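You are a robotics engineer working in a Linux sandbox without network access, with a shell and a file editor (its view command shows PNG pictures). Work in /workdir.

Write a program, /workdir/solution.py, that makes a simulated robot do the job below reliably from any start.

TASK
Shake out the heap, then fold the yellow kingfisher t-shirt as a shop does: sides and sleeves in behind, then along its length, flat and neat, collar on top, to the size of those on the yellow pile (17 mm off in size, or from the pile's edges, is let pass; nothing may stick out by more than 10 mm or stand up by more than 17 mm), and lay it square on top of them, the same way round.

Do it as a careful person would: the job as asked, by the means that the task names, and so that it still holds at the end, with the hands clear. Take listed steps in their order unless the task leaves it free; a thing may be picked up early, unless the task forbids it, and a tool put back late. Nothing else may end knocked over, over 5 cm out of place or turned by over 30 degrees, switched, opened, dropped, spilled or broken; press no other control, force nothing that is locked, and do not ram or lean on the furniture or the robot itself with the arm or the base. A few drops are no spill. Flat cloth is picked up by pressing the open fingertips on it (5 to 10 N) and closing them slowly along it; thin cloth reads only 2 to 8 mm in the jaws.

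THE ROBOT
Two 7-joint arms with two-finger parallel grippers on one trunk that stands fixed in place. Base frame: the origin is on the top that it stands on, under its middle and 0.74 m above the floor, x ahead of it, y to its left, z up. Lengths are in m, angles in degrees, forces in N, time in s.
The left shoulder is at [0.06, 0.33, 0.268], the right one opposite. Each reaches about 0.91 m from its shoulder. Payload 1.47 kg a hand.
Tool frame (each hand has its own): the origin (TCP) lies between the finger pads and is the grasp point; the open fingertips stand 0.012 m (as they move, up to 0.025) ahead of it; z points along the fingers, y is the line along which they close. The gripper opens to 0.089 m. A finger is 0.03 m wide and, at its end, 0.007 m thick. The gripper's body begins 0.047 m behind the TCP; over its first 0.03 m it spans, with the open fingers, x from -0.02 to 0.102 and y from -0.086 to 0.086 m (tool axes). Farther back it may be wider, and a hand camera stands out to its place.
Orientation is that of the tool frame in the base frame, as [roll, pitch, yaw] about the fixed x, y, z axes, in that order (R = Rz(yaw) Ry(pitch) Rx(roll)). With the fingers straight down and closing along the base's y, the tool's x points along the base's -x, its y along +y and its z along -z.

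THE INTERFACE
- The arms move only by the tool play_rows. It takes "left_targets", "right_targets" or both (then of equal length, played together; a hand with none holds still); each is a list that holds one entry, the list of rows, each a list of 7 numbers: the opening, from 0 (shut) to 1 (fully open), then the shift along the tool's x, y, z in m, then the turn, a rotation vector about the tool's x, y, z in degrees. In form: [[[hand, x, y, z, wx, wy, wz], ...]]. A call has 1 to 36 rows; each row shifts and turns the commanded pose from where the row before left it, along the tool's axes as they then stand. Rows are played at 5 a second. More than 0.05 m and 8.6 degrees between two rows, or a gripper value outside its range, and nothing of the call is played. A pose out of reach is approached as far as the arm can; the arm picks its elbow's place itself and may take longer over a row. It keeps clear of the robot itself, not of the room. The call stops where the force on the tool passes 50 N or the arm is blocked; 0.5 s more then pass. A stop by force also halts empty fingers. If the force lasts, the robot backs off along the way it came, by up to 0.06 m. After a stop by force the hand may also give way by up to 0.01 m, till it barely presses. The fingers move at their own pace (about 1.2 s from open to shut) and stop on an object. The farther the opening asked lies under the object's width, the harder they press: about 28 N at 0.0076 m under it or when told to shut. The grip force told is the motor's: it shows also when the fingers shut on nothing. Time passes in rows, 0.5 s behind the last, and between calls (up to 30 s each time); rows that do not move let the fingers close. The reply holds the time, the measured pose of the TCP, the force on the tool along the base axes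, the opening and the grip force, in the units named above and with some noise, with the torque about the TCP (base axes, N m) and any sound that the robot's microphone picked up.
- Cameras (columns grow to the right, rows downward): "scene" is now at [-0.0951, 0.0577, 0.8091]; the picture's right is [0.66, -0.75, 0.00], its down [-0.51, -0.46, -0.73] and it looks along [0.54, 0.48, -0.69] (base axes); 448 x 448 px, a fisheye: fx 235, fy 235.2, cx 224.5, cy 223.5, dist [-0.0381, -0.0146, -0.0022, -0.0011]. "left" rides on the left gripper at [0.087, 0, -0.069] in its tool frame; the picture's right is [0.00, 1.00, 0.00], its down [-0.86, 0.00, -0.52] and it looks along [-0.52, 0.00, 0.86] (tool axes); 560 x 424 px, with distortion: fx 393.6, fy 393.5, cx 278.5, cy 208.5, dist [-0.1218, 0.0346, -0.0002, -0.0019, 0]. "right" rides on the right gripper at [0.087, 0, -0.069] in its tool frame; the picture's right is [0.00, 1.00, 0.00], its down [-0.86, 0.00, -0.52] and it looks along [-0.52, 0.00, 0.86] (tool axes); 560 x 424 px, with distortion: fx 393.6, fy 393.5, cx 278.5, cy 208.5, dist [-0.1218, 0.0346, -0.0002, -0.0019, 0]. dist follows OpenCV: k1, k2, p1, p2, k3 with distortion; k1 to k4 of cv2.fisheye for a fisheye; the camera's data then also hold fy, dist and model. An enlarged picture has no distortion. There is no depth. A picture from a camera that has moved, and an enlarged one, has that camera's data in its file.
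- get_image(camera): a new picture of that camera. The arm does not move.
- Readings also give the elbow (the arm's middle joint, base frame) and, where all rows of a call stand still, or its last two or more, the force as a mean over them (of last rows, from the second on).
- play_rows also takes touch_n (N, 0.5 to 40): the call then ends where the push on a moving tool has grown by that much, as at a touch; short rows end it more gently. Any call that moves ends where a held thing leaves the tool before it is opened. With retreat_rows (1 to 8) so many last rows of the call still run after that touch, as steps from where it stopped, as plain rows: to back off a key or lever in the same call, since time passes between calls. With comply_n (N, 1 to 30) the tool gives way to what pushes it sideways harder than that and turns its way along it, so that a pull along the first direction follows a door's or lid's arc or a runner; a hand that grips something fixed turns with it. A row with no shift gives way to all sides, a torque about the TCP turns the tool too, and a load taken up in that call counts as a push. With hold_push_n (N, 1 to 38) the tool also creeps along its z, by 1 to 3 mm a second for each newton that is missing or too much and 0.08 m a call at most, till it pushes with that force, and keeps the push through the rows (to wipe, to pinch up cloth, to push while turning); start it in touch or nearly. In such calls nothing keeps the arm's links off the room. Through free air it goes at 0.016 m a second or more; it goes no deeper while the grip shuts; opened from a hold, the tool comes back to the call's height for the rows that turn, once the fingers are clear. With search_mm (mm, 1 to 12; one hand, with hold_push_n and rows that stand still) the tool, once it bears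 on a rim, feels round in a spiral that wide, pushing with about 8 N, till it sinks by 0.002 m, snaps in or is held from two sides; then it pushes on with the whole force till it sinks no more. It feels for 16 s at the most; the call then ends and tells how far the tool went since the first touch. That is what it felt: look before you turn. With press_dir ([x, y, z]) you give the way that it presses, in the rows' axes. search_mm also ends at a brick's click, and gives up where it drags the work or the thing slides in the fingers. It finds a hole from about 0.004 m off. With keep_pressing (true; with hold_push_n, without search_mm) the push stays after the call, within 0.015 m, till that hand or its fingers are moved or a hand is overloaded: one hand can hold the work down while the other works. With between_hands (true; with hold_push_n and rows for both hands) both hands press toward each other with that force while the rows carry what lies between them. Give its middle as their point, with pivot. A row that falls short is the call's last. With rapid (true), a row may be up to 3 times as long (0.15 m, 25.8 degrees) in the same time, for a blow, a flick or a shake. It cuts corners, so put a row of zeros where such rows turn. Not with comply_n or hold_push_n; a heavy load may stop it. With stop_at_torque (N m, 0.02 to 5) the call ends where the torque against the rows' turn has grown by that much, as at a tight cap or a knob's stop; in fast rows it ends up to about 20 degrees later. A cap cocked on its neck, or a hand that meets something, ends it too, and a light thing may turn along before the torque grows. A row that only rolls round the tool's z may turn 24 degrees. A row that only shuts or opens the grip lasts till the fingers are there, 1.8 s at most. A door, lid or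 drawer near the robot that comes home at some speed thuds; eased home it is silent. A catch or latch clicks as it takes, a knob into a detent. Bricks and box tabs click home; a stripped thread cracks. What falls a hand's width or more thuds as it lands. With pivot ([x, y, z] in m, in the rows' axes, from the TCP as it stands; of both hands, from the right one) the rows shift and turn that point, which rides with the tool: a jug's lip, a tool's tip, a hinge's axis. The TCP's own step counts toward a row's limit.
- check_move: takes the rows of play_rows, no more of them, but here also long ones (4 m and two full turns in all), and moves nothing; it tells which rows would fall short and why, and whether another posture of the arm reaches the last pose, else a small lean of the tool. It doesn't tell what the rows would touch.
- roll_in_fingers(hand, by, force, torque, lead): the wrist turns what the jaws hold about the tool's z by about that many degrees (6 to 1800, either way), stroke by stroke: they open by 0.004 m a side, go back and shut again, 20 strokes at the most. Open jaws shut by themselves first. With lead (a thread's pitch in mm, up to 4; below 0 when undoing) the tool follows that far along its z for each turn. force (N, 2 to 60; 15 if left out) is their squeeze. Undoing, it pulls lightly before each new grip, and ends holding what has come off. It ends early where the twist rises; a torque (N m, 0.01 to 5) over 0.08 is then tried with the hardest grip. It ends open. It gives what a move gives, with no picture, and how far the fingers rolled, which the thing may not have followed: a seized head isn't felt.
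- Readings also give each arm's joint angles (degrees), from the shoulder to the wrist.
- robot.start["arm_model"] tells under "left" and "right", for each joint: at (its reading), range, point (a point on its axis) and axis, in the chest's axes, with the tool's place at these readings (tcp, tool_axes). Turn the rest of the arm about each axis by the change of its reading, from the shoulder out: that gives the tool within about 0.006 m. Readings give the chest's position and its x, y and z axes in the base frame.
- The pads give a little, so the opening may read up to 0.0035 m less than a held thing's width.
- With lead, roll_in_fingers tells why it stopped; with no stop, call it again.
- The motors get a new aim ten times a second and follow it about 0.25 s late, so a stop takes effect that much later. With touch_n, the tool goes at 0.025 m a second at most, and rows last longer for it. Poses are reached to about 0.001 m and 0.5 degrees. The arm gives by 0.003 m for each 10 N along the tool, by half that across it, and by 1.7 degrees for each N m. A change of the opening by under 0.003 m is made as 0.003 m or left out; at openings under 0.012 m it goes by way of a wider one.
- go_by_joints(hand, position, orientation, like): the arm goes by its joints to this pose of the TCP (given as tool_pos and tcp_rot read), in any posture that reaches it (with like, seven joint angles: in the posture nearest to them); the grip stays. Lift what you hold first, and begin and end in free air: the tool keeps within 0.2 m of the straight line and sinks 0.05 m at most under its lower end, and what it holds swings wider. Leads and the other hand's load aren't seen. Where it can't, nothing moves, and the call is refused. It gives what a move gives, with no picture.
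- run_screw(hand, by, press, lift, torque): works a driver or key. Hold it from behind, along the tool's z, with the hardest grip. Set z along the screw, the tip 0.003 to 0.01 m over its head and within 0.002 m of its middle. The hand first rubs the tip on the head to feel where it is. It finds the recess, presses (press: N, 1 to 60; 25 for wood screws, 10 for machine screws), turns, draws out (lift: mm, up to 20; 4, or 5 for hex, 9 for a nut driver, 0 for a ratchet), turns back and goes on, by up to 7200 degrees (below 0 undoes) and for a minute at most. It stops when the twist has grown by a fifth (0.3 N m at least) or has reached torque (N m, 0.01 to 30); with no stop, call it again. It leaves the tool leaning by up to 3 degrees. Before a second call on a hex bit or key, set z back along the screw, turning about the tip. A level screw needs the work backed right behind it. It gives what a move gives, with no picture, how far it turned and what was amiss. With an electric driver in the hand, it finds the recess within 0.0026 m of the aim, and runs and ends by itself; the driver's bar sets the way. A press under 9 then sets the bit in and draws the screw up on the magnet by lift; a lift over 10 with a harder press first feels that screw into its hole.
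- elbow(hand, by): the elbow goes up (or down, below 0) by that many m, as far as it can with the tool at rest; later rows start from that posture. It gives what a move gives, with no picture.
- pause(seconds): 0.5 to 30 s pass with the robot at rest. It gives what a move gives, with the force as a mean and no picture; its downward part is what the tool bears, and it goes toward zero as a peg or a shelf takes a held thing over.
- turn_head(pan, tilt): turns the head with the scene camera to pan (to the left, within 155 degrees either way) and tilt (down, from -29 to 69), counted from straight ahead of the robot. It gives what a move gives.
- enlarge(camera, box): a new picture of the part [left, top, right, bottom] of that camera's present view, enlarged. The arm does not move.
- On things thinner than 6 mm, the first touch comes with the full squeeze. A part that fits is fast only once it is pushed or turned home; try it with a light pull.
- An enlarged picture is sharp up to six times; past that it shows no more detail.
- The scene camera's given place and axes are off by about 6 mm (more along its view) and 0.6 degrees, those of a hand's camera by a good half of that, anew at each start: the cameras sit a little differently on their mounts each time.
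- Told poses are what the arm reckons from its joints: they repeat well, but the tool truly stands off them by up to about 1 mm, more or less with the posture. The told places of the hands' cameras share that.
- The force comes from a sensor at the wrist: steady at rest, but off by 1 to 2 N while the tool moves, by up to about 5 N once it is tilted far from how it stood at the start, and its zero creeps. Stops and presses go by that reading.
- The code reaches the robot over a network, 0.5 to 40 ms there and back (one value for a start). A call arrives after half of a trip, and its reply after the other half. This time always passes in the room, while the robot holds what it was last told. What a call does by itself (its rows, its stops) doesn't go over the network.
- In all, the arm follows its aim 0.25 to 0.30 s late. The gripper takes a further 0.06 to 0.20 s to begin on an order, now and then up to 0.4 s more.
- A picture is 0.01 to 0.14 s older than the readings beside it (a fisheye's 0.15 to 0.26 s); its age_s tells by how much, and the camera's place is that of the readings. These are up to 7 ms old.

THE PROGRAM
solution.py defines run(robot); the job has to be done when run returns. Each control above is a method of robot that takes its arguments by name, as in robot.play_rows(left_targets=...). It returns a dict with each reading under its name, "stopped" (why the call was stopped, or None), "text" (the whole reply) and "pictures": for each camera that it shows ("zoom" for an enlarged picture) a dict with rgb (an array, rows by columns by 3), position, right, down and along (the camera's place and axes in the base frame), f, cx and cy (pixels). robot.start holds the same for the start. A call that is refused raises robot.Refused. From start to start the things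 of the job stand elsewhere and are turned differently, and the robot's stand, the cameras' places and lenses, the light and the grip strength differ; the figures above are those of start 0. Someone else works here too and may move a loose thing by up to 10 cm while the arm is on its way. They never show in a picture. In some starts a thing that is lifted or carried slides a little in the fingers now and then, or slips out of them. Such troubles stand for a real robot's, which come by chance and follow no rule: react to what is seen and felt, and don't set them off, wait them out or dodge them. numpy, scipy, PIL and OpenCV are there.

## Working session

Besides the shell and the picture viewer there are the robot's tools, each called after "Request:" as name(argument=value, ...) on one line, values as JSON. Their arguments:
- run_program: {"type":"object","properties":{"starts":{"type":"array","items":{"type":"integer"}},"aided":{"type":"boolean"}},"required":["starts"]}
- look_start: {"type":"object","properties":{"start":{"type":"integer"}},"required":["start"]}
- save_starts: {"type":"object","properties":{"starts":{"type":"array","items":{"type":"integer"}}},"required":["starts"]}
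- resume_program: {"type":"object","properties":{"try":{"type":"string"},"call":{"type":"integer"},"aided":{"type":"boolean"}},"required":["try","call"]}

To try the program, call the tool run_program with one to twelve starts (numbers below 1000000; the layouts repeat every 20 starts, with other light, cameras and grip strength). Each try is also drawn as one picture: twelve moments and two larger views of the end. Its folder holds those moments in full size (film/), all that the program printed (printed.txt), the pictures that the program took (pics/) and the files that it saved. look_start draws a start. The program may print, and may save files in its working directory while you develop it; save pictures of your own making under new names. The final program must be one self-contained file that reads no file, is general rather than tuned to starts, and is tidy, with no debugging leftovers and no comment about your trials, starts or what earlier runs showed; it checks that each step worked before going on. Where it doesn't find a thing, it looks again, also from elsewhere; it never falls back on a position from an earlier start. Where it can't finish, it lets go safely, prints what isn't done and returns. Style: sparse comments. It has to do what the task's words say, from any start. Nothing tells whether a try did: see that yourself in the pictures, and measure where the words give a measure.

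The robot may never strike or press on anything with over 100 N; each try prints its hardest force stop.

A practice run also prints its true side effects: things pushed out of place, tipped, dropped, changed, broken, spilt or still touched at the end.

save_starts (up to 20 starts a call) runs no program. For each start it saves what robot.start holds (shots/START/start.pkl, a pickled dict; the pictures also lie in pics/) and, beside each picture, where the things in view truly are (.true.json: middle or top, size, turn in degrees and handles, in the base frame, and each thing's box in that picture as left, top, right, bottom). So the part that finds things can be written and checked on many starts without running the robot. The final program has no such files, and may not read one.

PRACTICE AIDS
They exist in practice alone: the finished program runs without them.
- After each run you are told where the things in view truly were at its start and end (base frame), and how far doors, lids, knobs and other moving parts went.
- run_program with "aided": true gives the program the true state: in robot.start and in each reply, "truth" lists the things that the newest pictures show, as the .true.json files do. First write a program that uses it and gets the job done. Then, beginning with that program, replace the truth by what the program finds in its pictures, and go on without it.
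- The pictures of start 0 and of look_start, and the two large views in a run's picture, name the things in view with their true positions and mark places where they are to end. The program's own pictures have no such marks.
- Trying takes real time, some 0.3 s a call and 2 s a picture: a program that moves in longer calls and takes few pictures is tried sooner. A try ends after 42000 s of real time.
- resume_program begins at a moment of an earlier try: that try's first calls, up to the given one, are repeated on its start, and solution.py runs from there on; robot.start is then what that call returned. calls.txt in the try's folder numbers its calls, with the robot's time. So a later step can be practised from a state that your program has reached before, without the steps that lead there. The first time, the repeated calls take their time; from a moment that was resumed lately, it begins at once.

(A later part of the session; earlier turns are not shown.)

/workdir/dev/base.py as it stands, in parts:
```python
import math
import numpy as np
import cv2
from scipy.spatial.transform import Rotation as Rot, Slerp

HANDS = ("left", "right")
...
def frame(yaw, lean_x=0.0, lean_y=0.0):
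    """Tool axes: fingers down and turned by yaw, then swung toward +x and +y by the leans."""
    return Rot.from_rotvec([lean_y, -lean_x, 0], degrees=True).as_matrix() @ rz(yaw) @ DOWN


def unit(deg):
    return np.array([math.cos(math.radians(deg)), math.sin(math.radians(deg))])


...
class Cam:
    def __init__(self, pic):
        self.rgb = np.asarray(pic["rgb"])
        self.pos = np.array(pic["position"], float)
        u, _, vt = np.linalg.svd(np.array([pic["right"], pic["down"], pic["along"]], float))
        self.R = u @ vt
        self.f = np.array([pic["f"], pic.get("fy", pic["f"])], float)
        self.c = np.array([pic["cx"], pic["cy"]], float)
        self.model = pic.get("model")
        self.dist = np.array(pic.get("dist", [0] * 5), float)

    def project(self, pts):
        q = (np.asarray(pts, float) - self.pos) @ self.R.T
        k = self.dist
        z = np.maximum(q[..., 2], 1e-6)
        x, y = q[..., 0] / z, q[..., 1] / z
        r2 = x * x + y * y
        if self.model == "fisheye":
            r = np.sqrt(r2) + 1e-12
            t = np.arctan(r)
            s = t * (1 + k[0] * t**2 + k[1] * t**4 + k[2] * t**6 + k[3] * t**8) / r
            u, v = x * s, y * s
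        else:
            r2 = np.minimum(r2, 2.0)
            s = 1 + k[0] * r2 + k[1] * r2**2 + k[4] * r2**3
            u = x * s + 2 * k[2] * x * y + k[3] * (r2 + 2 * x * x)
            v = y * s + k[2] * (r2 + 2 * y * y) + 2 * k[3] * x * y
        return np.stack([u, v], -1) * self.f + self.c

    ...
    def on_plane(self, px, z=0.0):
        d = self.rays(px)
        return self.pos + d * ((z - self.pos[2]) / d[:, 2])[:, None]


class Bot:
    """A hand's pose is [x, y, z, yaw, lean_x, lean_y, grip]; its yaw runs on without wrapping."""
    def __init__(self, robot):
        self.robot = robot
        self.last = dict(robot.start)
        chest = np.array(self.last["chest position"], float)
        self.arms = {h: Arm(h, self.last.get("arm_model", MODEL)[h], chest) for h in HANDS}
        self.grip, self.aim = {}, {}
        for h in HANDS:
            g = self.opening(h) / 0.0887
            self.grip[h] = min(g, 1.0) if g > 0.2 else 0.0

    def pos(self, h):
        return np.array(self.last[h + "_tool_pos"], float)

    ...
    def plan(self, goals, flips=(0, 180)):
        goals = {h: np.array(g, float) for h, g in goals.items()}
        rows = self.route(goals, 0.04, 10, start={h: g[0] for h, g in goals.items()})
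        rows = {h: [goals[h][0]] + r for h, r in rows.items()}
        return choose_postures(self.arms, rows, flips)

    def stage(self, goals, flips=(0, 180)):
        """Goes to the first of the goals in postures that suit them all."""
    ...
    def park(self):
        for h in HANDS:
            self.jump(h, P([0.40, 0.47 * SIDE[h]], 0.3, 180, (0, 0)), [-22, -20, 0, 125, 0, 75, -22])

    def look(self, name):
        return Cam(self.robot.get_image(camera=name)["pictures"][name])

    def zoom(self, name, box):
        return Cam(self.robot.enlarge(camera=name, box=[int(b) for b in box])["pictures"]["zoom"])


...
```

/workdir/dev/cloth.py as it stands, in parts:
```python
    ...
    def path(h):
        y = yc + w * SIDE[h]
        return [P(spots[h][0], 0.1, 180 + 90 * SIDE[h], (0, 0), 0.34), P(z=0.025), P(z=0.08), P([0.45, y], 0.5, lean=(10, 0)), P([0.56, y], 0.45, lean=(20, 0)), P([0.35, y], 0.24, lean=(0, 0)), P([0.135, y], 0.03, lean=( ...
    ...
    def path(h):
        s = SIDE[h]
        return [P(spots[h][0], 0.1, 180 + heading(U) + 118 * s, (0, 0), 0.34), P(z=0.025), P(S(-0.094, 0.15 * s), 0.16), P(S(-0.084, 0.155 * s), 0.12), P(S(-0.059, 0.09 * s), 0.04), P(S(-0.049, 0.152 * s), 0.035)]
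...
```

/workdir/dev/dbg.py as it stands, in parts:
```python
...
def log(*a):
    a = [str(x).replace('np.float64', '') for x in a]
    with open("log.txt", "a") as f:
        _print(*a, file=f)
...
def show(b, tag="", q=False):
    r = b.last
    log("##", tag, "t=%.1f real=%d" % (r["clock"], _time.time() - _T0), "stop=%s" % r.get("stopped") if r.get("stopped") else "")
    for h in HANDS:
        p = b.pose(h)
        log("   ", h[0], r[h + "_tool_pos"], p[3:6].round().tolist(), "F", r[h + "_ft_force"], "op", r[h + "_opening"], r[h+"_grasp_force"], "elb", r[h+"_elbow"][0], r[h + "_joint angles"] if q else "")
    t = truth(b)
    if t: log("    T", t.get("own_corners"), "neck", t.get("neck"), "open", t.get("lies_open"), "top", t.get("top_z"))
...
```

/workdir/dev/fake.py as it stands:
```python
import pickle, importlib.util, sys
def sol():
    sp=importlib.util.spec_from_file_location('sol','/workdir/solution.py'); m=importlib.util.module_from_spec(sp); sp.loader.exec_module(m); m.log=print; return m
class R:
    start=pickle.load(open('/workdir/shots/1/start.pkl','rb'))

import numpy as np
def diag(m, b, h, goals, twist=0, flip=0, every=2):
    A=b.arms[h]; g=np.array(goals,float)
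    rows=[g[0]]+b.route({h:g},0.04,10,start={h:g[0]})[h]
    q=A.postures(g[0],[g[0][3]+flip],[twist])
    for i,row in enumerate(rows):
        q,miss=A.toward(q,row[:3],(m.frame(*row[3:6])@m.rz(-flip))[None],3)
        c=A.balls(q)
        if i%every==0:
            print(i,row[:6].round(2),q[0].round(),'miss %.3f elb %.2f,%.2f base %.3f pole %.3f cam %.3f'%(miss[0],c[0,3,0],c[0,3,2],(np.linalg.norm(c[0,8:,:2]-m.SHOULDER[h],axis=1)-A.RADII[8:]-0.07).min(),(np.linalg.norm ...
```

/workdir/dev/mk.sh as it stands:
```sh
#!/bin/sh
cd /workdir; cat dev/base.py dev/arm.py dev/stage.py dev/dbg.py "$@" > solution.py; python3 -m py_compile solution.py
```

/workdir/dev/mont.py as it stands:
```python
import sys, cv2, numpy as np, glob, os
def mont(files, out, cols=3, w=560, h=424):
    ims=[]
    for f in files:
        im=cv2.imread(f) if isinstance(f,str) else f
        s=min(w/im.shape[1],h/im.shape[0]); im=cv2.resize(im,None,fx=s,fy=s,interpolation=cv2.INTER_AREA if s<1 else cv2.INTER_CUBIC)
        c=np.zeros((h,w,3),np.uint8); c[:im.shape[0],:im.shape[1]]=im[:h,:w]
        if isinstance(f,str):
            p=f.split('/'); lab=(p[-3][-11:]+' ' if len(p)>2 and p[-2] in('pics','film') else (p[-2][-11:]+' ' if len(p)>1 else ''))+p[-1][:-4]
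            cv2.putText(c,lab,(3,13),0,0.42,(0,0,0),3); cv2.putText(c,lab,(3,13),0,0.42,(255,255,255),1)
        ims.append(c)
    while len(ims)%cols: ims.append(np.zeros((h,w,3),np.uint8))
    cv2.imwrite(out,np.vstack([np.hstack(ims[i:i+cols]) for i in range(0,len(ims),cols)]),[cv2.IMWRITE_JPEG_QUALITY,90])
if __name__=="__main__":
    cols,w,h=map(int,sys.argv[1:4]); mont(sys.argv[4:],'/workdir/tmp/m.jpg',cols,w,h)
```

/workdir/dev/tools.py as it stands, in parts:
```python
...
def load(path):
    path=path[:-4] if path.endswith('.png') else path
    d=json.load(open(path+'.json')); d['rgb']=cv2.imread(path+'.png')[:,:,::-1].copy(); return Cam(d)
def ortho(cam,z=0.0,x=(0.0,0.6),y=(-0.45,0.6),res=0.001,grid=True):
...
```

View /workdir/tmp/m.jpg

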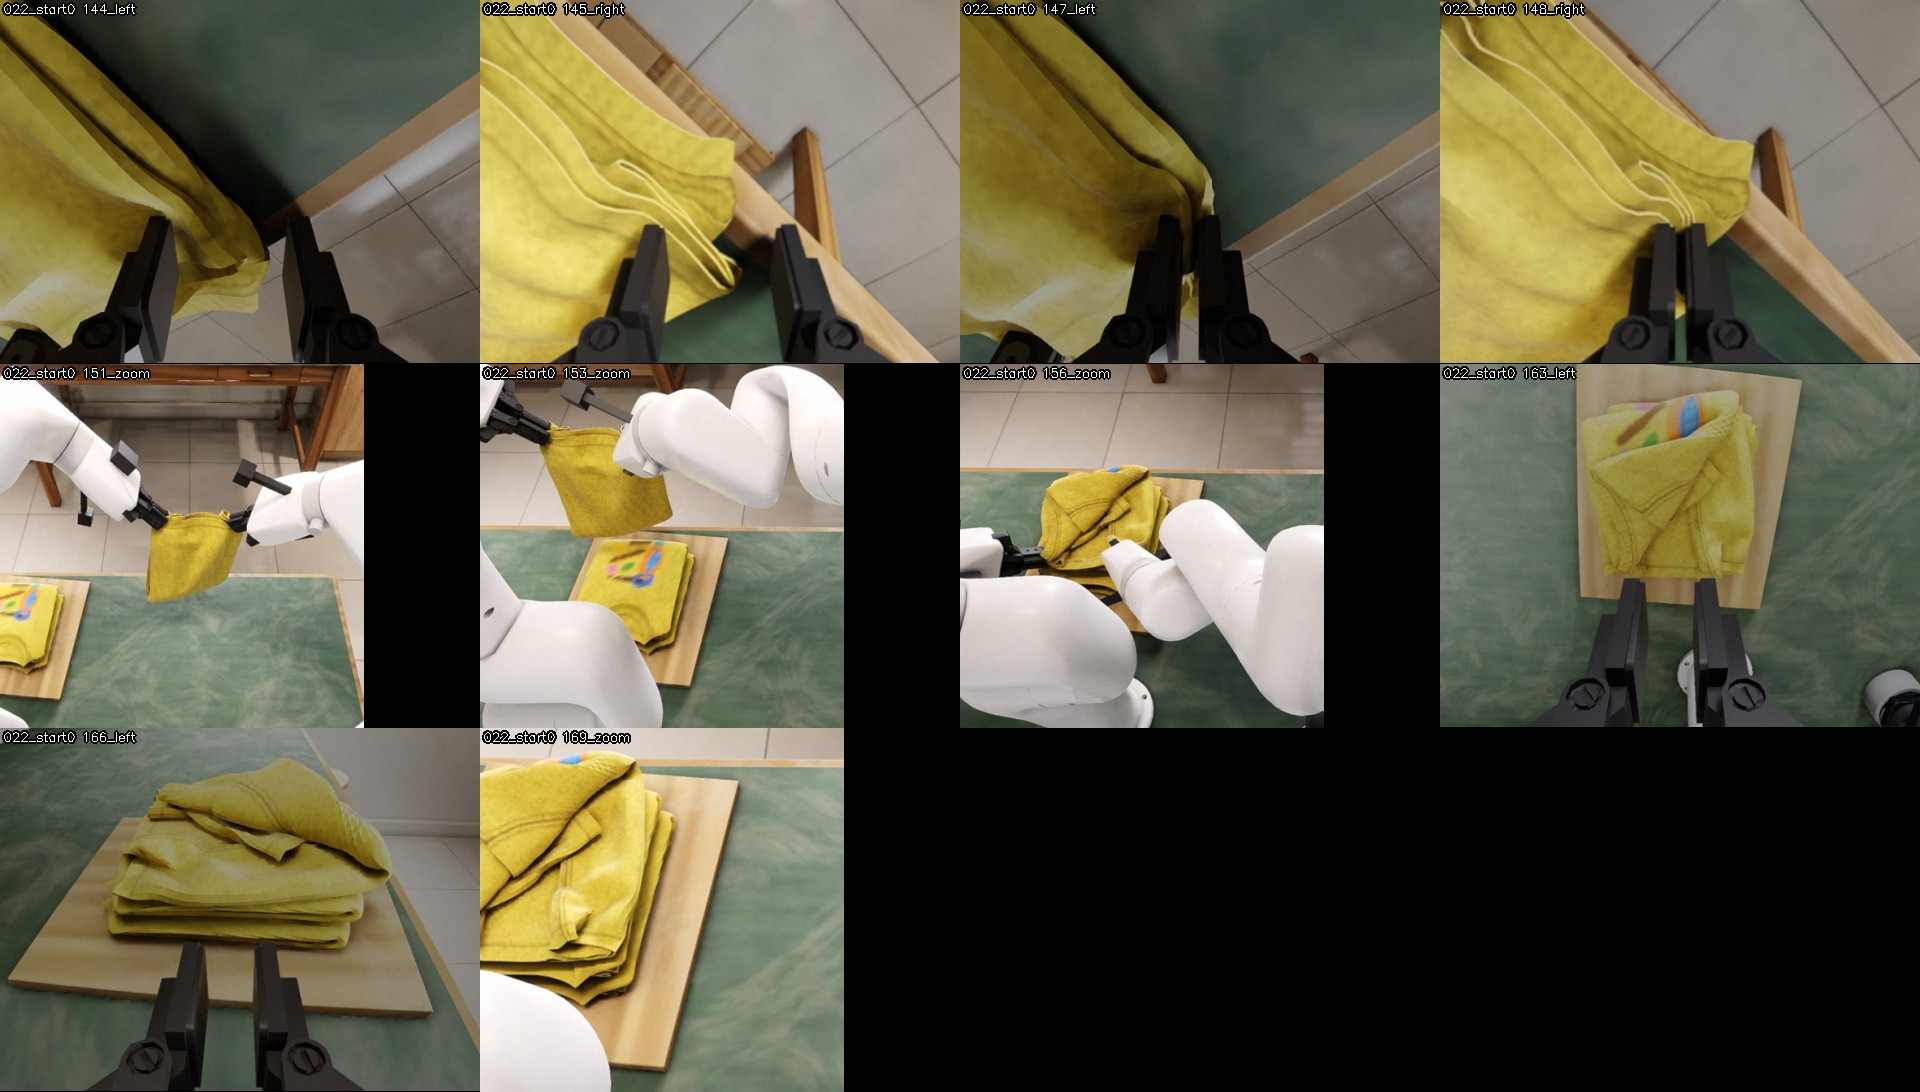

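```bash
cd /workdir
cat > dev/e19.py <<'E'

def view_pose(xy, z, yaw, tilt=20):
    lean = -tilt * unit(yaw)
    return np.r_[np.r_[xy, z] - frame(yaw, *lean) @ [0.087, 0, -0.069], yaw, lean, 1.0]

VIEWS = [("right", (0.38, -0.20), 90), ("right", (0.42, -0.14), 270), ("right", (0.44, 0.0), 180),
         ("left", (0.33, 0.10), 270), ("left", (0.36, 0.08), 90), ("left", (0.46, 0.05), 180), ("left", (0.35, 0.41), 90)]

def run(robot):
    b = Bot(robot)
    robot.turn_head(pan=0, tilt=62)
    b.park()
    b.look("scene")
    b.zoom("scene", [154, 154, 314, 314]); b.zoom("scene", [104, 164, 234, 294]); b.zoom("scene", [214, 164, 344, 294])
    last = "right"
    for h, xy, yaw in VIEWS:
        if h != last: b.park()
        last = h
        b.stage({h: [view_pose(xy, 0.47, yaw)] * 2}, (0,)); b.look(h)
    show(b, "end"); log(b.last.get("truth"))
E
dev/mk.sh dev/cloth.py dev/e19.py; cat > tmp/t1.py <<'E'
import sys; sys.path.insert(0,'/workdir/dev')
import fake, numpy as np, itertools
m=fake.sol(); b=m.Bot(fake.R)
for h,xy,yaw in m.VIEWS:
    print(h,xy,yaw,b.plan({h:[m.view_pose(xy,0.47,yaw)]*2},(0,)))
E
python3 tmp/t1.py | sed 's/np.float64//g; s/array//g' | cut -c1-250
```

```text
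right (0.38, -0.2) 90 ({'right': (([ 40.93908431, -10.15819033,   0.        , 103.33192124,
       -15.20861141,  99.87985053, 130.03906045]), (0.0))}, (0.081921879109901))
right (0.42, -0.14) 270 ({'right': (([  8.09623174, -22.01271315,   0.        , 117.32469048,
        19.97827585,  82.2337822 , -84.20308372]), (0.0))}, (0.09999999999999631))
right (0.44, 0.0) 180 ({'right': (([ 53.26982852, -13.59826335,   0.        , 111.73635346,
       -16.92158505,  70.38751993,  57.37580065]), (0.0))}, (0.09999999999999486))
left (0.33, 0.1) 270 ({'left': (([ 54.54877469,  -2.09730649,   0.        ,  94.08228417,
       -11.80976853, 104.22272409, 143.27274106]), (0.0))}, (0.05545451788949708))
left (0.36, 0.08) 90 ({'left': (([ 20.50579903, -30.65728496,   0.        , 124.7977388 ,
        19.03446206,  79.18788803, -71.99883007]), (0.0))}, (0.0825785414738157))
left (0.46, 0.05) 180 ({'left': (([ 46.27106167, -18.63299152,   0.        , 116.73810239,
       -15.40741366,  68.48570086,  50.26065607]), (0.0))}, (0.09999999999999595))
left (0.35, 0.41) 90 ({'left': (([ -38.10181199,  -20.67822805,    0.        ,  113.18524094,
         15.84906352,   99.7586341 , -127.08898713]), (0.0))}, (0.08782202573582623))
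```

Request:
run_program(starts=[0,1,3,5,7,10,14,18], aided=true)

```text
start 0: the program ran to its end; ended at 40 s after 23 calls; force stops 0; side effects: none; picture: runs/023_start0/film.png
truly, at the start (base frame, m): yellow kingfisher t-shirt middle [0.281, 0.093, 0.032], its own corners (two of the hem, then the upper outer ends) [[0.285, 0.014, 0.001], [0.276, 0.086, 0.001], [0.379, 0.142, 0.001], [0.204, 0.038, 0.001]], the middle of its top edge [0.303, 0.177, 0.005], 21% lying open; folded yellow t-shirt middle [0.368, 0.393, 0.043], turned 86.0 degrees; folded yellow t-shirt middle [0.358, 0.394, 0.022], turned 84.0 degrees; shirt ware board middle [0.363, 0.389, 0.006], turned 85.0 degrees
truly, at the end (base frame, m): yellow kingfisher t-shirt middle [0.281, 0.093, 0.032], its own corners (two of the hem, then the upper outer ends) [[0.285, 0.014, 0.001], [0.276, 0.086, 0.001], [0.379, 0.142, 0.001], [0.204, 0.038, 0.001]], the middle of its top edge [0.303, 0.177, 0.005], 21% lying open; folded yellow t-shirt middle [0.368, 0.393, 0.043], turned 86.0 degrees; folded yellow t-shirt middle [0.358, 0.394, 0.022], turned 84.0 degrees; shirt ware board middle [0.363, 0.389, 0.006], turned 85.0 degrees

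start 1: the program ran to its end; ended at 40 s after 23 calls; force stops 0; side effects: none; picture: runs/023_start1/film.png
truly, at the start (base frame, m): yellow kingfisher t-shirt middle [0.299, 0.087, 0.032], its own corners (two of the hem, then the upper outer ends) [[0.295, 0.166, 0.001], [0.304, 0.094, 0.001], [0.201, 0.038, 0.001], [0.376, 0.142, 0.001]], the middle of its top edge [0.277, 0.003, 0.005], 20% lying open; folded yellow t-shirt middle [0.341, 0.427, 0.043], turned 96.0 degrees; folded yellow t-shirt middle [0.329, 0.418, 0.022], turned 94.0 degrees; shirt ware board middle [0.337, 0.422, 0.006], turned 95.0 degrees
truly, at the end (base frame, m): yellow kingfisher t-shirt middle [0.299, 0.087, 0.032], its own corners (two of the hem, then the upper outer ends) [[0.295, 0.166, 0.001], [0.304, 0.094, 0.001], [0.201, 0.038, 0.001], [0.376, 0.142, 0.001]], the middle of its top edge [0.277, 0.003, 0.005], 20% lying open; folded yellow t-shirt middle [0.341, 0.427, 0.043], turned 96.0 degrees; folded yellow t-shirt middle [0.329, 0.418, 0.022], turned 94.0 degrees; shirt ware board middle [0.337, 0.422, 0.006], turned 95.0 degrees

start 3: the program ran to its end; ended at 40 s after 23 calls; force stops 0; side effects: none; picture: runs/023_start3/film.png
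truly, at the start (base frame, m): yellow kingfisher t-shirt middle [0.281, 0.093, 0.032], its own corners (two of the hem, then the upper outer ends) [[0.285, 0.014, 0.001], [0.276, 0.086, 0.001], [0.379, 0.142, 0.001], [0.204, 0.038, 0.001]], the middle of its top edge [0.303, 0.177, 0.005], 21% lying open; folded yellow t-shirt middle [0.34, 0.417, 0.043], turned 104.0 degrees; folded yellow t-shirt middle [0.33, 0.405, 0.022], turned 102.0 degrees; shirt ware board middle [0.336, 0.411, 0.006], turned 103.0 degrees
truly, at the end (base frame, m): yellow kingfisher t-shirt middle [0.281, 0.093, 0.032], its own corners (two of the hem, then the upper outer ends) [[0.285, 0.014, 0.001], [0.276, 0.086, 0.001], [0.379, 0.142, 0.001], [0.204, 0.038, 0.001]], the middle of its top edge [0.303, 0.177, 0.005], 21% lying open; folded yellow t-shirt middle [0.34, 0.417, 0.043], turned 104.0 degrees; folded yellow t-shirt middle [0.33, 0.405, 0.022], turned 102.0 degrees; shirt ware board middle [0.336, 0.411, 0.006], turned 103.0 degrees

start 5: the program ran to its end; ended at 40 s after 23 calls; force stops 0; side effects: none; picture: runs/023_start5/film.png
truly, at the start (base frame, m): yellow kingfisher t-shirt middle [0.299, 0.087, 0.032], its own corners (two of the hem, then the upper outer ends) [[0.295, 0.166, 0.001], [0.304, 0.094, 0.001], [0.201, 0.038, 0.001], [0.376, 0.142, 0.001]], the middle of its top edge [0.277, 0.003, 0.005], 20% lying open; folded yellow t-shirt middle [0.339, 0.43, 0.043], turned 95.0 degrees; folded yellow t-shirt middle [0.327, 0.422, 0.022], turned 92.0 degrees; shirt ware board middle [0.334, 0.424, 0.006], turned 94.0 degrees
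truly, at the end (base frame, m): yellow kingfisher t-shirt middle [0.299, 0.087, 0.032], its own corners (two of the hem, then the upper outer ends) [[0.295, 0.166, 0.001], [0.304, 0.094, 0.001], [0.201, 0.038, 0.001], [0.376, 0.142, 0.001]], the middle of its top edge [0.277, 0.003, 0.005], 20% lying open; folded yellow t-shirt middle [0.339, 0.43, 0.043], turned 95.0 degrees; folded yellow t-shirt middle [0.327, 0.422, 0.022], turned 92.0 degrees; shirt ware board middle [0.334, 0.424, 0.006], turned 94.0 degrees

start 7: the program ran to its end; ended at 39 s after 23 calls; force stops 0; side effects: none; picture: runs/023_start7/film.png
truly, at the start (base frame, m): yellow kingfisher t-shirt middle [0.299, 0.087, 0.032], its own corners (two of the hem, then the upper outer ends) [[0.295, 0.166, 0.001], [0.304, 0.094, 0.001], [0.201, 0.038, 0.001], [0.376, 0.142, 0.001]], the middle of its top edge [0.277, 0.003, 0.005], 20% lying open; folded yellow t-shirt middle [0.362, 0.412, 0.043], turned 90.0 degrees; folded yellow t-shirt middle [0.352, 0.409, 0.022], turned 88.0 degrees; shirt ware board middle [0.357, 0.407, 0.006], turned 89.0 degrees
truly, at the end (base frame, m): yellow kingfisher t-shirt middle [0.299, 0.087, 0.032], its own corners (two of the hem, then the upper outer ends) [[0.295, 0.166, 0.001], [0.304, 0.094, 0.001], [0.201, 0.038, 0.001], [0.376, 0.142, 0.001]], the middle of its top edge [0.277, 0.003, 0.005], 20% lying open; folded yellow t-shirt middle [0.362, 0.412, 0.043], turned 90.0 degrees; folded yellow t-shirt middle [0.352, 0.409, 0.022], turned 88.0 degrees; shirt ware board middle [0.357, 0.407, 0.006], turned 89.0 degrees

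start 10: the program ran to its end; ended at 41 s after 23 calls; force stops 0; side effects: none; picture: runs/023_start10/film.png
truly, at the start (base frame, m): yellow kingfisher t-shirt middle [0.299, 0.087, 0.032], its own corners (two of the hem, then the upper outer ends) [[0.295, 0.166, 0.001], [0.304, 0.094, 0.001], [0.201, 0.038, 0.001], [0.376, 0.142, 0.001]], the middle of its top edge [0.277, 0.003, 0.005], 20% lying open; folded yellow t-shirt middle [0.334, 0.391, 0.043], turned 84.0 degrees; folded yellow t-shirt middle [0.324, 0.394, 0.022], turned 82.0 degrees; shirt ware board middle [0.328, 0.387, 0.006], turned 83.0 degrees
truly, at the end (base frame, m): yellow kingfisher t-shirt middle [0.299, 0.087, 0.032], its own corners (two of the hem, then the upper outer ends) [[0.295, 0.166, 0.001], [0.304, 0.094, 0.001], [0.201, 0.038, 0.001], [0.376, 0.142, 0.001]], the middle of its top edge [0.277, 0.003, 0.005], 20% lying open; folded yellow t-shirt middle [0.334, 0.391, 0.043], turned 84.0 degrees; folded yellow t-shirt middle [0.324, 0.394, 0.022], turned 82.0 degrees; shirt ware board middle [0.328, 0.387, 0.006], turned 83.0 degrees

start 14: the program ran to its end; ended at 40 s after 23 calls; force stops 0; side effects: none; picture: runs/023_start14/film.png
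truly, at the start (base frame, m): yellow kingfisher t-shirt middle [0.281, 0.093, 0.032], its own corners (two of the hem, then the upper outer ends) [[0.285, 0.014, 0.001], [0.276, 0.086, 0.001], [0.379, 0.142, 0.001], [0.204, 0.038, 0.001]], the middle of its top edge [0.303, 0.177, 0.005], 21% lying open; folded yellow t-shirt middle [0.337, 0.412, 0.043], turned 81.0 degrees; folded yellow t-shirt middle [0.327, 0.415, 0.022], turned 78.0 degrees; shirt ware board middle [0.331, 0.408, 0.006], turned 79.0 degrees
truly, at the end (base frame, m): yellow kingfisher t-shirt middle [0.281, 0.093, 0.032], its own corners (two of the hem, then the upper outer ends) [[0.285, 0.014, 0.001], [0.276, 0.086, 0.001], [0.379, 0.142, 0.001], [0.204, 0.038, 0.001]], the middle of its top edge [0.303, 0.177, 0.005], 21% lying open; folded yellow t-shirt middle [0.337, 0.412, 0.043], turned 81.0 degrees; folded yellow t-shirt middle [0.327, 0.415, 0.022], turned 78.0 degrees; shirt ware board middle [0.331, 0.408, 0.006], turned 79.0 degrees

start 18: the program ran to its end; ended at 39 s after 23 calls; force stops 0; side effects: none; picture: runs/023_start18/film.png
truly, at the start (base frame, m): yellow kingfisher t-shirt middle [0.299, 0.087, 0.032], its own corners (two of the hem, then the upper outer ends) [[0.295, 0.166, 0.001], [0.304, 0.094, 0.001], [0.201, 0.038, 0.001], [0.376, 0.142, 0.001]], the middle of its top edge [0.277, 0.003, 0.005], 20% lying open; folded yellow t-shirt middle [0.335, 0.392, 0.043], turned 97.0 degrees; folded yellow t-shirt middle [0.323, 0.383, 0.022], turned 94.0 degrees; shirt ware board middle [0.33, 0.387, 0.006], turned 95.0 degrees
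truly, at the end (base frame, m): yellow kingfisher t-shirt middle [0.299, 0.087, 0.032], its own corners (two of the hem, then the upper outer ends) [[0.295, 0.166, 0.001], [0.304, 0.094, 0.001], [0.201, 0.038, 0.001], [0.376, 0.142, 0.001]], the middle of its top edge [0.277, 0.003, 0.005], 20% lying open; folded yellow t-shirt middle [0.335, 0.392, 0.043], turned 97.0 degrees; folded yellow t-shirt middle [0.323, 0.383, 0.022], turned 94.0 degrees; shirt ware board middle [0.33, 0.387, 0.006], turned 95.0 degrees
```

```bash
cd /workdir && ls runs/023_start0/pics | head -40 | tr '\n' ' '; python3 -c "
import cv2,glob,json
for f in sorted(glob.glob('runs/023_start0/pics/*.png'))[:4]: print(f,cv2.imread(f).shape, {k:v for k,v in json.load(open(f[:-4]+'.json')).items() if k in('position','f','age_s')})"; python3 dev/mont.py 6 320 260 $(ls runs/023_start3/pics/*.png | tail -11) runs/023_start10/pics/$(ls runs/023_start10/pics | grep png | tail -1) $(for s in 1 5 7 10 14 18; do ls runs/023_start$s/pics/*zoom.png | sed -n 2p; done) $(for s in 1 5 7 10 14 18; do ls runs/023_start$s/pics/*left.png | sed -n 1p; done)
```

```text
000_left.json 000_left.png 000_right.json 000_right.png 000_scene.json 000_scene.png 005_scene.json 005_scene.png 006_zoom.json 006_zoom.png 007_zoom.json 007_zoom.png 008_zoom.json 008_zoom.png 010_right.json 010_right.png 013_right.json 013_right.png 015_right.json 015_right.png 020_left.json 020_left.png 023_left.json 023_left.png 025_left.json 025_left.png 028_left.json 028_left.png runs/023_start0/pics/000_left.png (424, 560, 3) {'position': [0.3383, 0.3921, 0.3546], 'f': 393.6, 'age_s': 0.021}
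runs/023_start0/pics/000_right.png (424, 560, 3) {'position': [0.4133, -0.0031, 0.3838], 'f': 393.6, 'age_s': 0.043}
runs/023_start0/pics/000_scene.png (448, 448, 3) {'position': [-0.0951, 0.0577, 0.8091], 'f': 235.0, 'age_s': 0.233}
runs/023_start0/pics/005_scene.png (448, 448, 3) {'position': [-0.093, -0.0001, 0.7841], 'f': 235.0, 'age_s': 0.238}
```

View /workdir/tmp/m.jpg

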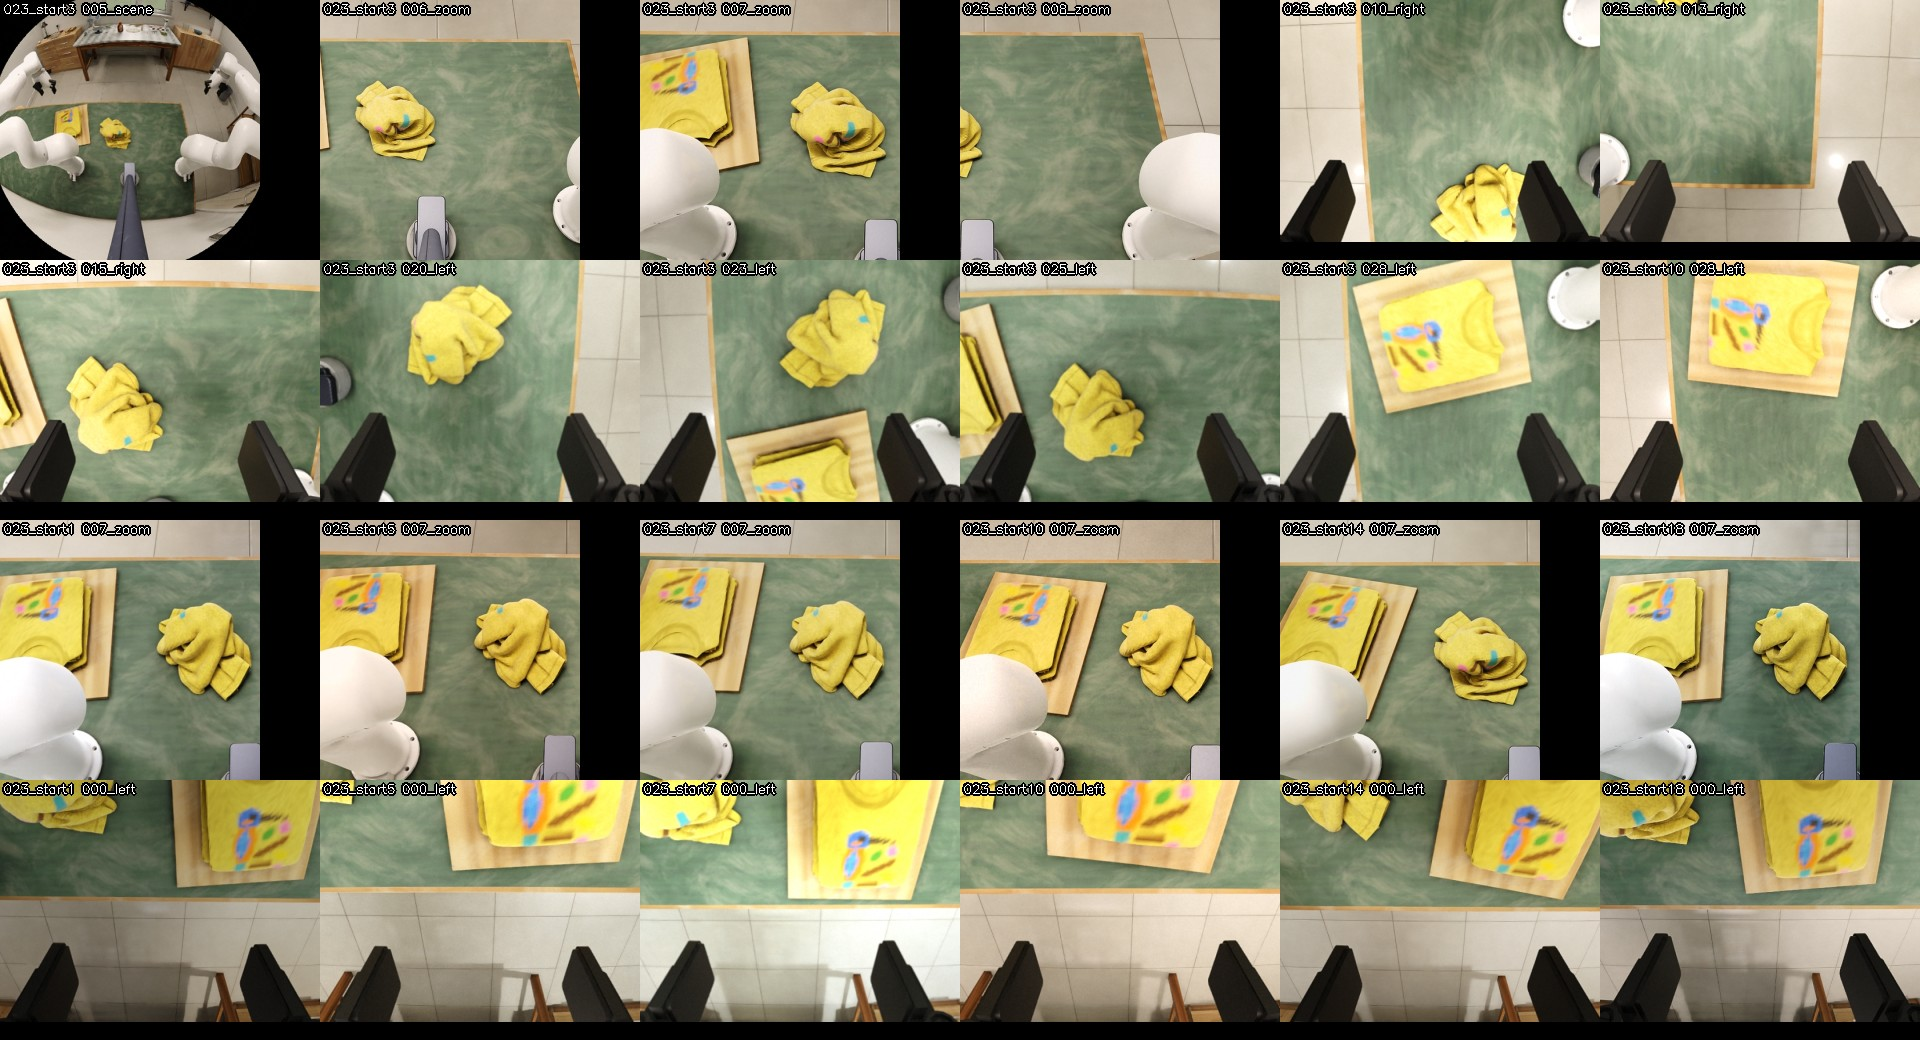

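```bash
cd /workdir && python3 - <<'E'
s=open('dev/base.py').read()
s=s.replace("import math\n","import copy\nimport math\n").replace("from scipy.spatial.transform import Rotation as Rot, Slerp","from scipy import ndimage\nfrom scipy.optimize import least_squares\nfrom scipy.spatial.transform import Rotation as Rot")
s=s.replace("""    def __init__(self, pic):
        self.rgb""","""    def __init__(self, pic, name):
        self.name = name
        self.rgb""")
s=s.replace("""    def project(self, pts):""","""    def corrected(self, fix):
        \"\"\"fix: shift (m) and turn (rad) of the mount, in camera axes for a hand and base axes for the head.\"\"\"
        axes = np.eye(3) if self.name == "scene" else self.R.T
        cam = copy.copy(self)
        cam.pos = self.pos + axes @ fix[:3]
        cam.R = self.R @ Rot.from_rotvec(axes @ fix[3:]).as_matrix().T
        return cam

    def project(self, pts):""")
s=s.replace("""        return Cam(self.robot.get_image(camera=name)["pictures"][name])""","""        return Cam(self.robot.get_image(camera=name)["pictures"][name], name).corrected(self.fix[name])""")
s=s.replace("""        return Cam(self.robot.enlarge(camera=name, box=[int(b) for b in box])["pictures"]["zoom"])""","""        pic = self.robot.enlarge(camera=name, box=[int(b) for b in box])["pictures"]["zoom"]
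        return Cam(pic, name).corrected(self.fix[name])""")
s=s.replace("        self.grip, self.aim = {}, {}\n","        self.grip, self.aim = {}, {}\n        self.fix = {name: np.zeros(6) for name in (\"scene\", *HANDS)}\n")
open('dev/base.py','w').write(s)
s=open('dev/tools.py').read()
s=s.replace("return Cam(d)","return Cam(d, {'zoom':'scene'}.get(path.split('_')[-1],path.split('_')[-1]))")
open('dev/tools.py','w').write(s)
E
cat > dev/see.py <<'E'


CELL = 0.001
CORNER = np.array([0.0, -0.5])
CELLS = (700, 1200)
GRID = np.stack(np.indices(CELLS), -1) * CELL + CORNER


def plan_view(cam, image, z=0.0):
    """The image as it would look from straight above if all lay at height z, and where it is known."""
    coarse = np.stack(np.indices((CELLS[0] // 10 + 1, CELLS[1] // 10 + 1)), -1) * 10 * CELL + CORNER
    uv = cam.project(np.dstack([coarse, np.full(coarse.shape[:2], z)])).astype(np.float32)
    at = (np.indices(CELLS) / 10).astype(np.float32)
    uv = np.dstack([ndimage.map_coordinates(uv[..., k], at, order=1) for k in (0, 1)])
    known = np.ones(cam.rgb.shape[:2], np.float32)
    if cam.name != "scene":
        known[int(0.58 * len(known)):] = 0
    return cv2.remap(image.astype(np.float32), uv, None, cv2.INTER_LINEAR), cv2.remap(known, uv, None, cv2.INTER_LINEAR) > 0.99


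def table_texture(cam):
    rgb, known = plan_view(cam, cam.rgb)
    soft = cv2.GaussianBlur(rgb, (0, 0), 2) + 4
    tint = soft / soft.sum(2, keepdims=True)
    reach = known & (GRID[..., 0] > 0.15) & (GRID[..., 0] < 0.5) & (np.abs(GRID[..., 1]) < 0.35)
    bare = known & (np.linalg.norm(tint - np.median(tint[reach], 0), axis=2) < 0.06) & (yellowness(soft) < 0.15)
    grey = np.log(rgb.mean(2) + 8)
    detail = cv2.GaussianBlur(grey, (0, 0), 1.5) - cv2.GaussianBlur(grey, (0, 0), 7)
    return detail * bare, ndimage.minimum_filter(bare, 65)


def matches(a, b, half=24, reach=24):
    """Places where two cameras show the same patch of the table."""
    (da, good_a), (db, good_b) = a, b
    out = []
    for i in range(60, 540, 25):
        for j in range(60, CELLS[1] - 60, 25):
            if not (good_a[i, j] and good_b[i, j]):
                continue
            wide = half + reach
            score = cv2.matchTemplate(db[i - wide:i + wide + 1, j - wide:j + wide + 1],
                                      da[i - half:i + half + 1, j - half:j + half + 1], cv2.TM_CCOEFF_NORMED)
            k, m = np.unravel_index(np.argmax(score), score.shape)
            if score[k, m] < 0.6 or not (0 < k < 2 * reach and 0 < m < 2 * reach):
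                continue
            fine = [0.5 * (s[0] - s[2]) / (s[0] - 2 * s[1] + s[2] - 1e-9) for s in (score[k - 1:k + 2, m], score[k, m - 1:m + 2])]
            out.append([GRID[i, j], GRID[i, j] + (np.array([k, m]) - reach + fine) * CELL])
    return np.array(out).reshape(-1, 2, 2)


def calibrate(cams):
    """Corrections of the camera mounts that make all views of the table agree."""
    names = ("scene", *HANDS)
    textures = [table_texture(c) for c in cams]
    pairs = []
    for i, j in zip(*np.triu_indices(len(cams), 1)):
        found = matches(textures[i], textures[j]) if cams[j].name != "scene" else []
        if len(found):
            pairs.append([(cams[k], np.c_[found[:, n], np.zeros(len(found))] - cams[k].pos) for n, k in enumerate((i, j))])
    spread = np.outer([1, 0.6, 0.6], [0.006] * 3 + [0.01] * 3)

    def landing(cam, rays, fixes):
        true = cam.corrected(fixes[names.index(cam.name)])
        d = rays @ cam.R.T @ true.R
        return true.pos[:2] - d[:, :2] * (true.pos[2] / d[:, 2:])

    def misfit(x):
        fixes = x.reshape(3, 6) * spread
        return np.concatenate([x] + [(landing(*a, fixes) - landing(*b, fixes)).ravel() / 0.001 for a, b in pairs])

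    x = least_squares(misfit, np.zeros(18), loss="soft_l1").x
    fit = least_squares(misfit, x, loss="cauchy")
    log("calibration", len(fit.fun) // 2, "median mm", np.median(np.abs(fit.fun[18:])).round(2), fit.x.round(1))
    return dict(zip(names, fit.x.reshape(3, 6) * spread))


def yellowness(rgb):
    r, g, b = np.moveaxis(np.asarray(rgb, np.float32), -1, 0)
    return (np.minimum(r, g) - b) / (np.maximum(r, g) + 6)
E
cat > dev/mk.sh <<'E'
#!/bin/sh
cd /workdir; cat dev/base.py dev/arm.py dev/stage.py dev/see.py dev/dbg.py "$@" > solution.py; python3 -m py_compile solution.py
E
dev/mk.sh; cat > tmp/t3.py <<'E'
import sys,glob,time,pickle; sys.path.insert(0,'/workdir/dev')
import fake, numpy as np, json, cv2
m=fake.sol()
np.set_printoptions(precision=3,suppress=True,linewidth=200)
def load(path):
    path=path[:-4]; d=json.load(open(path+'.json')); d['rgb']=cv2.imread(path+'.png')[:,:,::-1].copy(); n=path.split('_')[-1]
    return m.Cam(d,{'zoom':'scene'}.get(n,n))
fx={}
for s in (0,1,3,5,7,10,14,18):
    fs=sorted(glob.glob('runs/023_start%d/pics/*.png'%s))[4:]
    cams=[load(f) for f in fs]
    t=time.time(); fix=m.calibrate(cams); fx[s]=fix
    sub=m.calibrate([cams[i] for i in (0,3,4,6,7,9)])
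    pts=np.array([[0.12,-0.18,0],[0.12,0.14,0],[0.53,-0.2,0],[0.53,0.2,0],[0.35,0.4,0]])
    px=cams[0].project(pts)
    a=cams[0].corrected(fix['scene']).on_plane(px); b=cams[0].corrected(sub['scene']).on_plane(px)
    print(s,round(time.time()-t,1),cams[0].rgb.shape,'shift',((a-pts)[:,:2]*1000).round(1).tolist(),'diff',(np.linalg.norm(a-b,axis=1)*1000).round(1))
pickle.dump(fx,open('tmp/fix.pkl','wb'))
E
python3 tmp/t3.py
```

```text
calibration 1687 median mm 0.24 [-1.1  0.1  0.1 -0.   0.4  0.4  1.2  0.2 -0.1 -1.  -0.2  0.3 -0.1 -0.6 -1.7 -0.1  0.5  0.2]
calibration 528 median mm 0.15 [-1.5  0.2 -0.1 -0.   0.1  0.4  0.9  0.2 -0.  -1.   0.   0.3 -0.1 -0.7 -1.9 -0.2  0.5  0.4]
0 4.1 (448, 448, 3) shift [[-9.0, 1.5], [-10.4, 1.4], [-10.3, 3.7], [-12.1, 2.7], [-12.1, 1.8]] diff [0.4 0.1 0.3 0.4 0.2]
calibration 492 median mm 0.17 [ 0.6  0.3 -1.1  0.5 -0.1 -0.1 -0.1  0.   0.   1.2  0.2 -1.3  0.   0.   0.   0.   0.   0. ]
calibration 154 median mm 0.18 [ 0.2  0.6 -0.6  0.4 -0.1 -0.6  0.1  0.1 -0.4  1.2 -0.1 -0.7  0.   0.   0.   0.   0.   0. ]
1 2.7 (448, 448, 3) shift [[2.1, 6.8], [2.9, 4.2], [-1.3, 6.4], [0.7, 3.4], [2.4, 2.8]] diff [2.1 1.3 2.2 1.2 1.6]
calibration 1006 median mm 0.26 [ 0.6 -0.2 -2.2 -0.1  0.7 -0.2  0.4  1.   0.   0.1  0.3  0.1  0.5 -0.1  0.1  0.  -0.5  0.1]
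calibration 297 median mm 0.14 [ 0.4 -0.1 -2.4 -0.1  0.5 -0.3  0.5  1.1 -0.1  0.3  0.2  0.1  0.6  0.2  0.2  0.3 -0.7  0.4]
3 3.4 (448, 448, 3) shift [[-5.8, 1.0], [-5.3, -4.9], [-15.4, 1.3], [-15.1, -7.5], [-10.2, -11.2]] diff [0.4 0.3 0.4 0.7 0.8]
calibration 563 median mm 0.23 [-0.1  0.1 -0.1  0.2  0.2 -0.   0.1 -0.6 -0.1  0.4 -1.1 -0.7 -0.   1.4  0.3  1.1 -0.3 -0.2]
calibration 141 median mm 0.15 [ 0.   0.   0.   0.   0.   0.  -0.  -0.5 -0.1  0.5 -1.  -0.6  0.   1.2 -0.2  0.8 -0.3  0.3]
5 2.7 (448, 448, 3) shift [[-2.3, 1.9], [-2.0, 1.6], [-3.3, 2.0], [-2.7, 1.3], [-2.1, 1.4]] diff [2.9 2.6 3.9 3.  2.5]
calibration 1618 median mm 0.3 [ 0.4 -0.4 -2.1 -1.2 -0.3  0.5  1.   0.3 -0.2  1.5  0.1  0.4  0.1 -1.1  0.2 -0.4  0.5  0.3]
calibration 522 median mm 0.14 [ 0.9 -0.7 -2.  -1.1  0.   0.6  1.5 -0.1 -0.3  1.  -0.3  0.1  0.4 -0.6  0.8  0.3  0.2 -0. ]
7 3.9 (448, 448, 3) shift [[2.7, -8.4], [0.2, -13.1], [-1.3, -6.6], [-6.7, -12.1], [-6.2, -17.7]] diff [1.  0.8 0.6 1.  0.8]
calibration 337 median mm 0.18 [ 0.2  0.5  0.   0.7 -0.3  0.5 -0.7  0.1 -0.1 -0.2 -0.1  0.1 -0.5 -0.  -1.8 -0.5  0.1 -0.5]
calibration 110 median mm 0.11 [ 0.2  0.4  0.   0.7 -0.2  0.5 -0.7  0.1  0.  -0.1 -0.3 -0.  -0.5 -0.2  0.  -0.5 -0.1  0.1]
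10 2.6 (448, 448, 3) shift [[4.4, 9.7], [3.3, 9.9], [5.2, 11.6], [5.4, 12.8], [4.0, 13.2]] diff [1.  0.9 1.4 1.3 1. ]
calibration 626 median mm 0.29 [ 0.1  0.3  0.6 -0.3 -0.7 -0.   0.2 -0.8  0.9 -0.3 -1.4 -1.9 -0.3 -0.2  2.3 -0.  -0.1 -1.1]
calibration 193 median mm 0.16 [-0.1  0.3  0.5 -0.3 -0.8  0.1 -0.3 -0.3  1.   0.3 -0.6 -1.9 -0.2 -0.5  2.1 -0.3 -0.1 -1.5]
14 3.0 (448, 448, 3) shift [[7.6, -1.4], [7.4, 0.6], [12.8, -2.4], [12.0, 1.6], [9.3, 2.6]] diff [0.2 0.5 0.3 0.5 0.7]
calibration 1703 median mm 0.4 [ 0.5 -0.1  0.1 -0.4  0.1  0.1  0.6  0.8 -0.9 -0.5 -0.9  2.   0.8 -1.2  0.4 -0.3 -0.6  0.7]
calibration 544 median mm 0.17 [-0.2  0.5 -0.6 -0.7 -0.5 -0.2 -0.1  1.  -0.7  0.  -0.2  2.2  0.8 -1.1  0.1 -0.4 -0.7  1.7]
18 3.9 (448, 448, 3) shift [[3.0, -3.4], [2.3, -3.3], [3.3, -2.9], [1.6, -2.9], [1.2, -3.7]] diff [1.4 0.3 0.6 0.9 1.2]
```

```bash
cd /workdir && cat >> dev/fake.py <<'E'

import json, cv2, glob
def load(m, path, fix=None):
    path=path[:-4]; d=json.load(open(path+'.json')); d['rgb']=cv2.imread(path+'.png')[:,:,::-1].copy(); n=path.split('_')[-1]; n={'zoom':'scene'}.get(n,n)
    c=m.Cam(d,n)
    return c.corrected(fix[n]) if fix else c
def top(a):
    a=np.asarray(a)
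    return np.ascontiguousarray(a[::-1,::-1])
E
cat > tmp/t4.py <<'E'
import sys,glob,time,pickle; sys.path.insert(0,'/workdir/dev')
import fake, numpy as np, json, cv2
from mont import mont
m=fake.sol(); ims=[]
for s in (1,5,10):
    fs=sorted(glob.glob('runs/023_start%d/pics/*.png'%s))[4:]
    for i in (0,3,6,9):
        c=fake.load(m,fs[i]); d,g=m.table_texture(c); rgb,kn=m.plan_view(c,c.rgb)
        im=np.clip(128+d*1500,0,255).astype(np.uint8); im=np.dstack([im,im,im]); im[~g]=(0.4*im[~g]+0.5*rgb[~g][:,::-1])
        ims.append(fake.top(im))
        soft=rgb[kn&(m.GRID[...,0]>0.15)&(m.GRID[...,0]<0.5)&(abs(m.GRID[...,1])<0.35)]
        print(s,i,np.median(soft,0),np.median(m.yellowness(soft)).round(2),g.sum())
mont(ims,'tmp/m.jpg',4,480,280)
E
python3 tmp/t4.py
```

```text
1 0 [128.25928 143.08984 116.29541] 0.07 281620
1 3 [111.28125 118.71045  89.63672] 0.17 26219
1 6 [ 97.625   110.67969  75.87012] 0.09 60393
1 9 [168.26172 142.40625  86.     ] 0.25 0
5 0 [139.13965  145.875    111.200195] 0.17 76494
5 3 [112.274414 126.96875  102.90625 ] 0.08 125974
5 6 [143.1875   159.2876   111.578125] 0.1 49619
5 9 [216.03516 190.52148 123.68945] 0.22 7782
10 0 [140.82617 148.2539  112.15625] 0.17 87883
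10 3 [127.296875 143.70312  118.2666  ] 0.06 126496
10 6 [144.80469  154.       107.203125] 0.14 29418
10 9 [253.83154 228.4375  132.62695] 0.27 0
```

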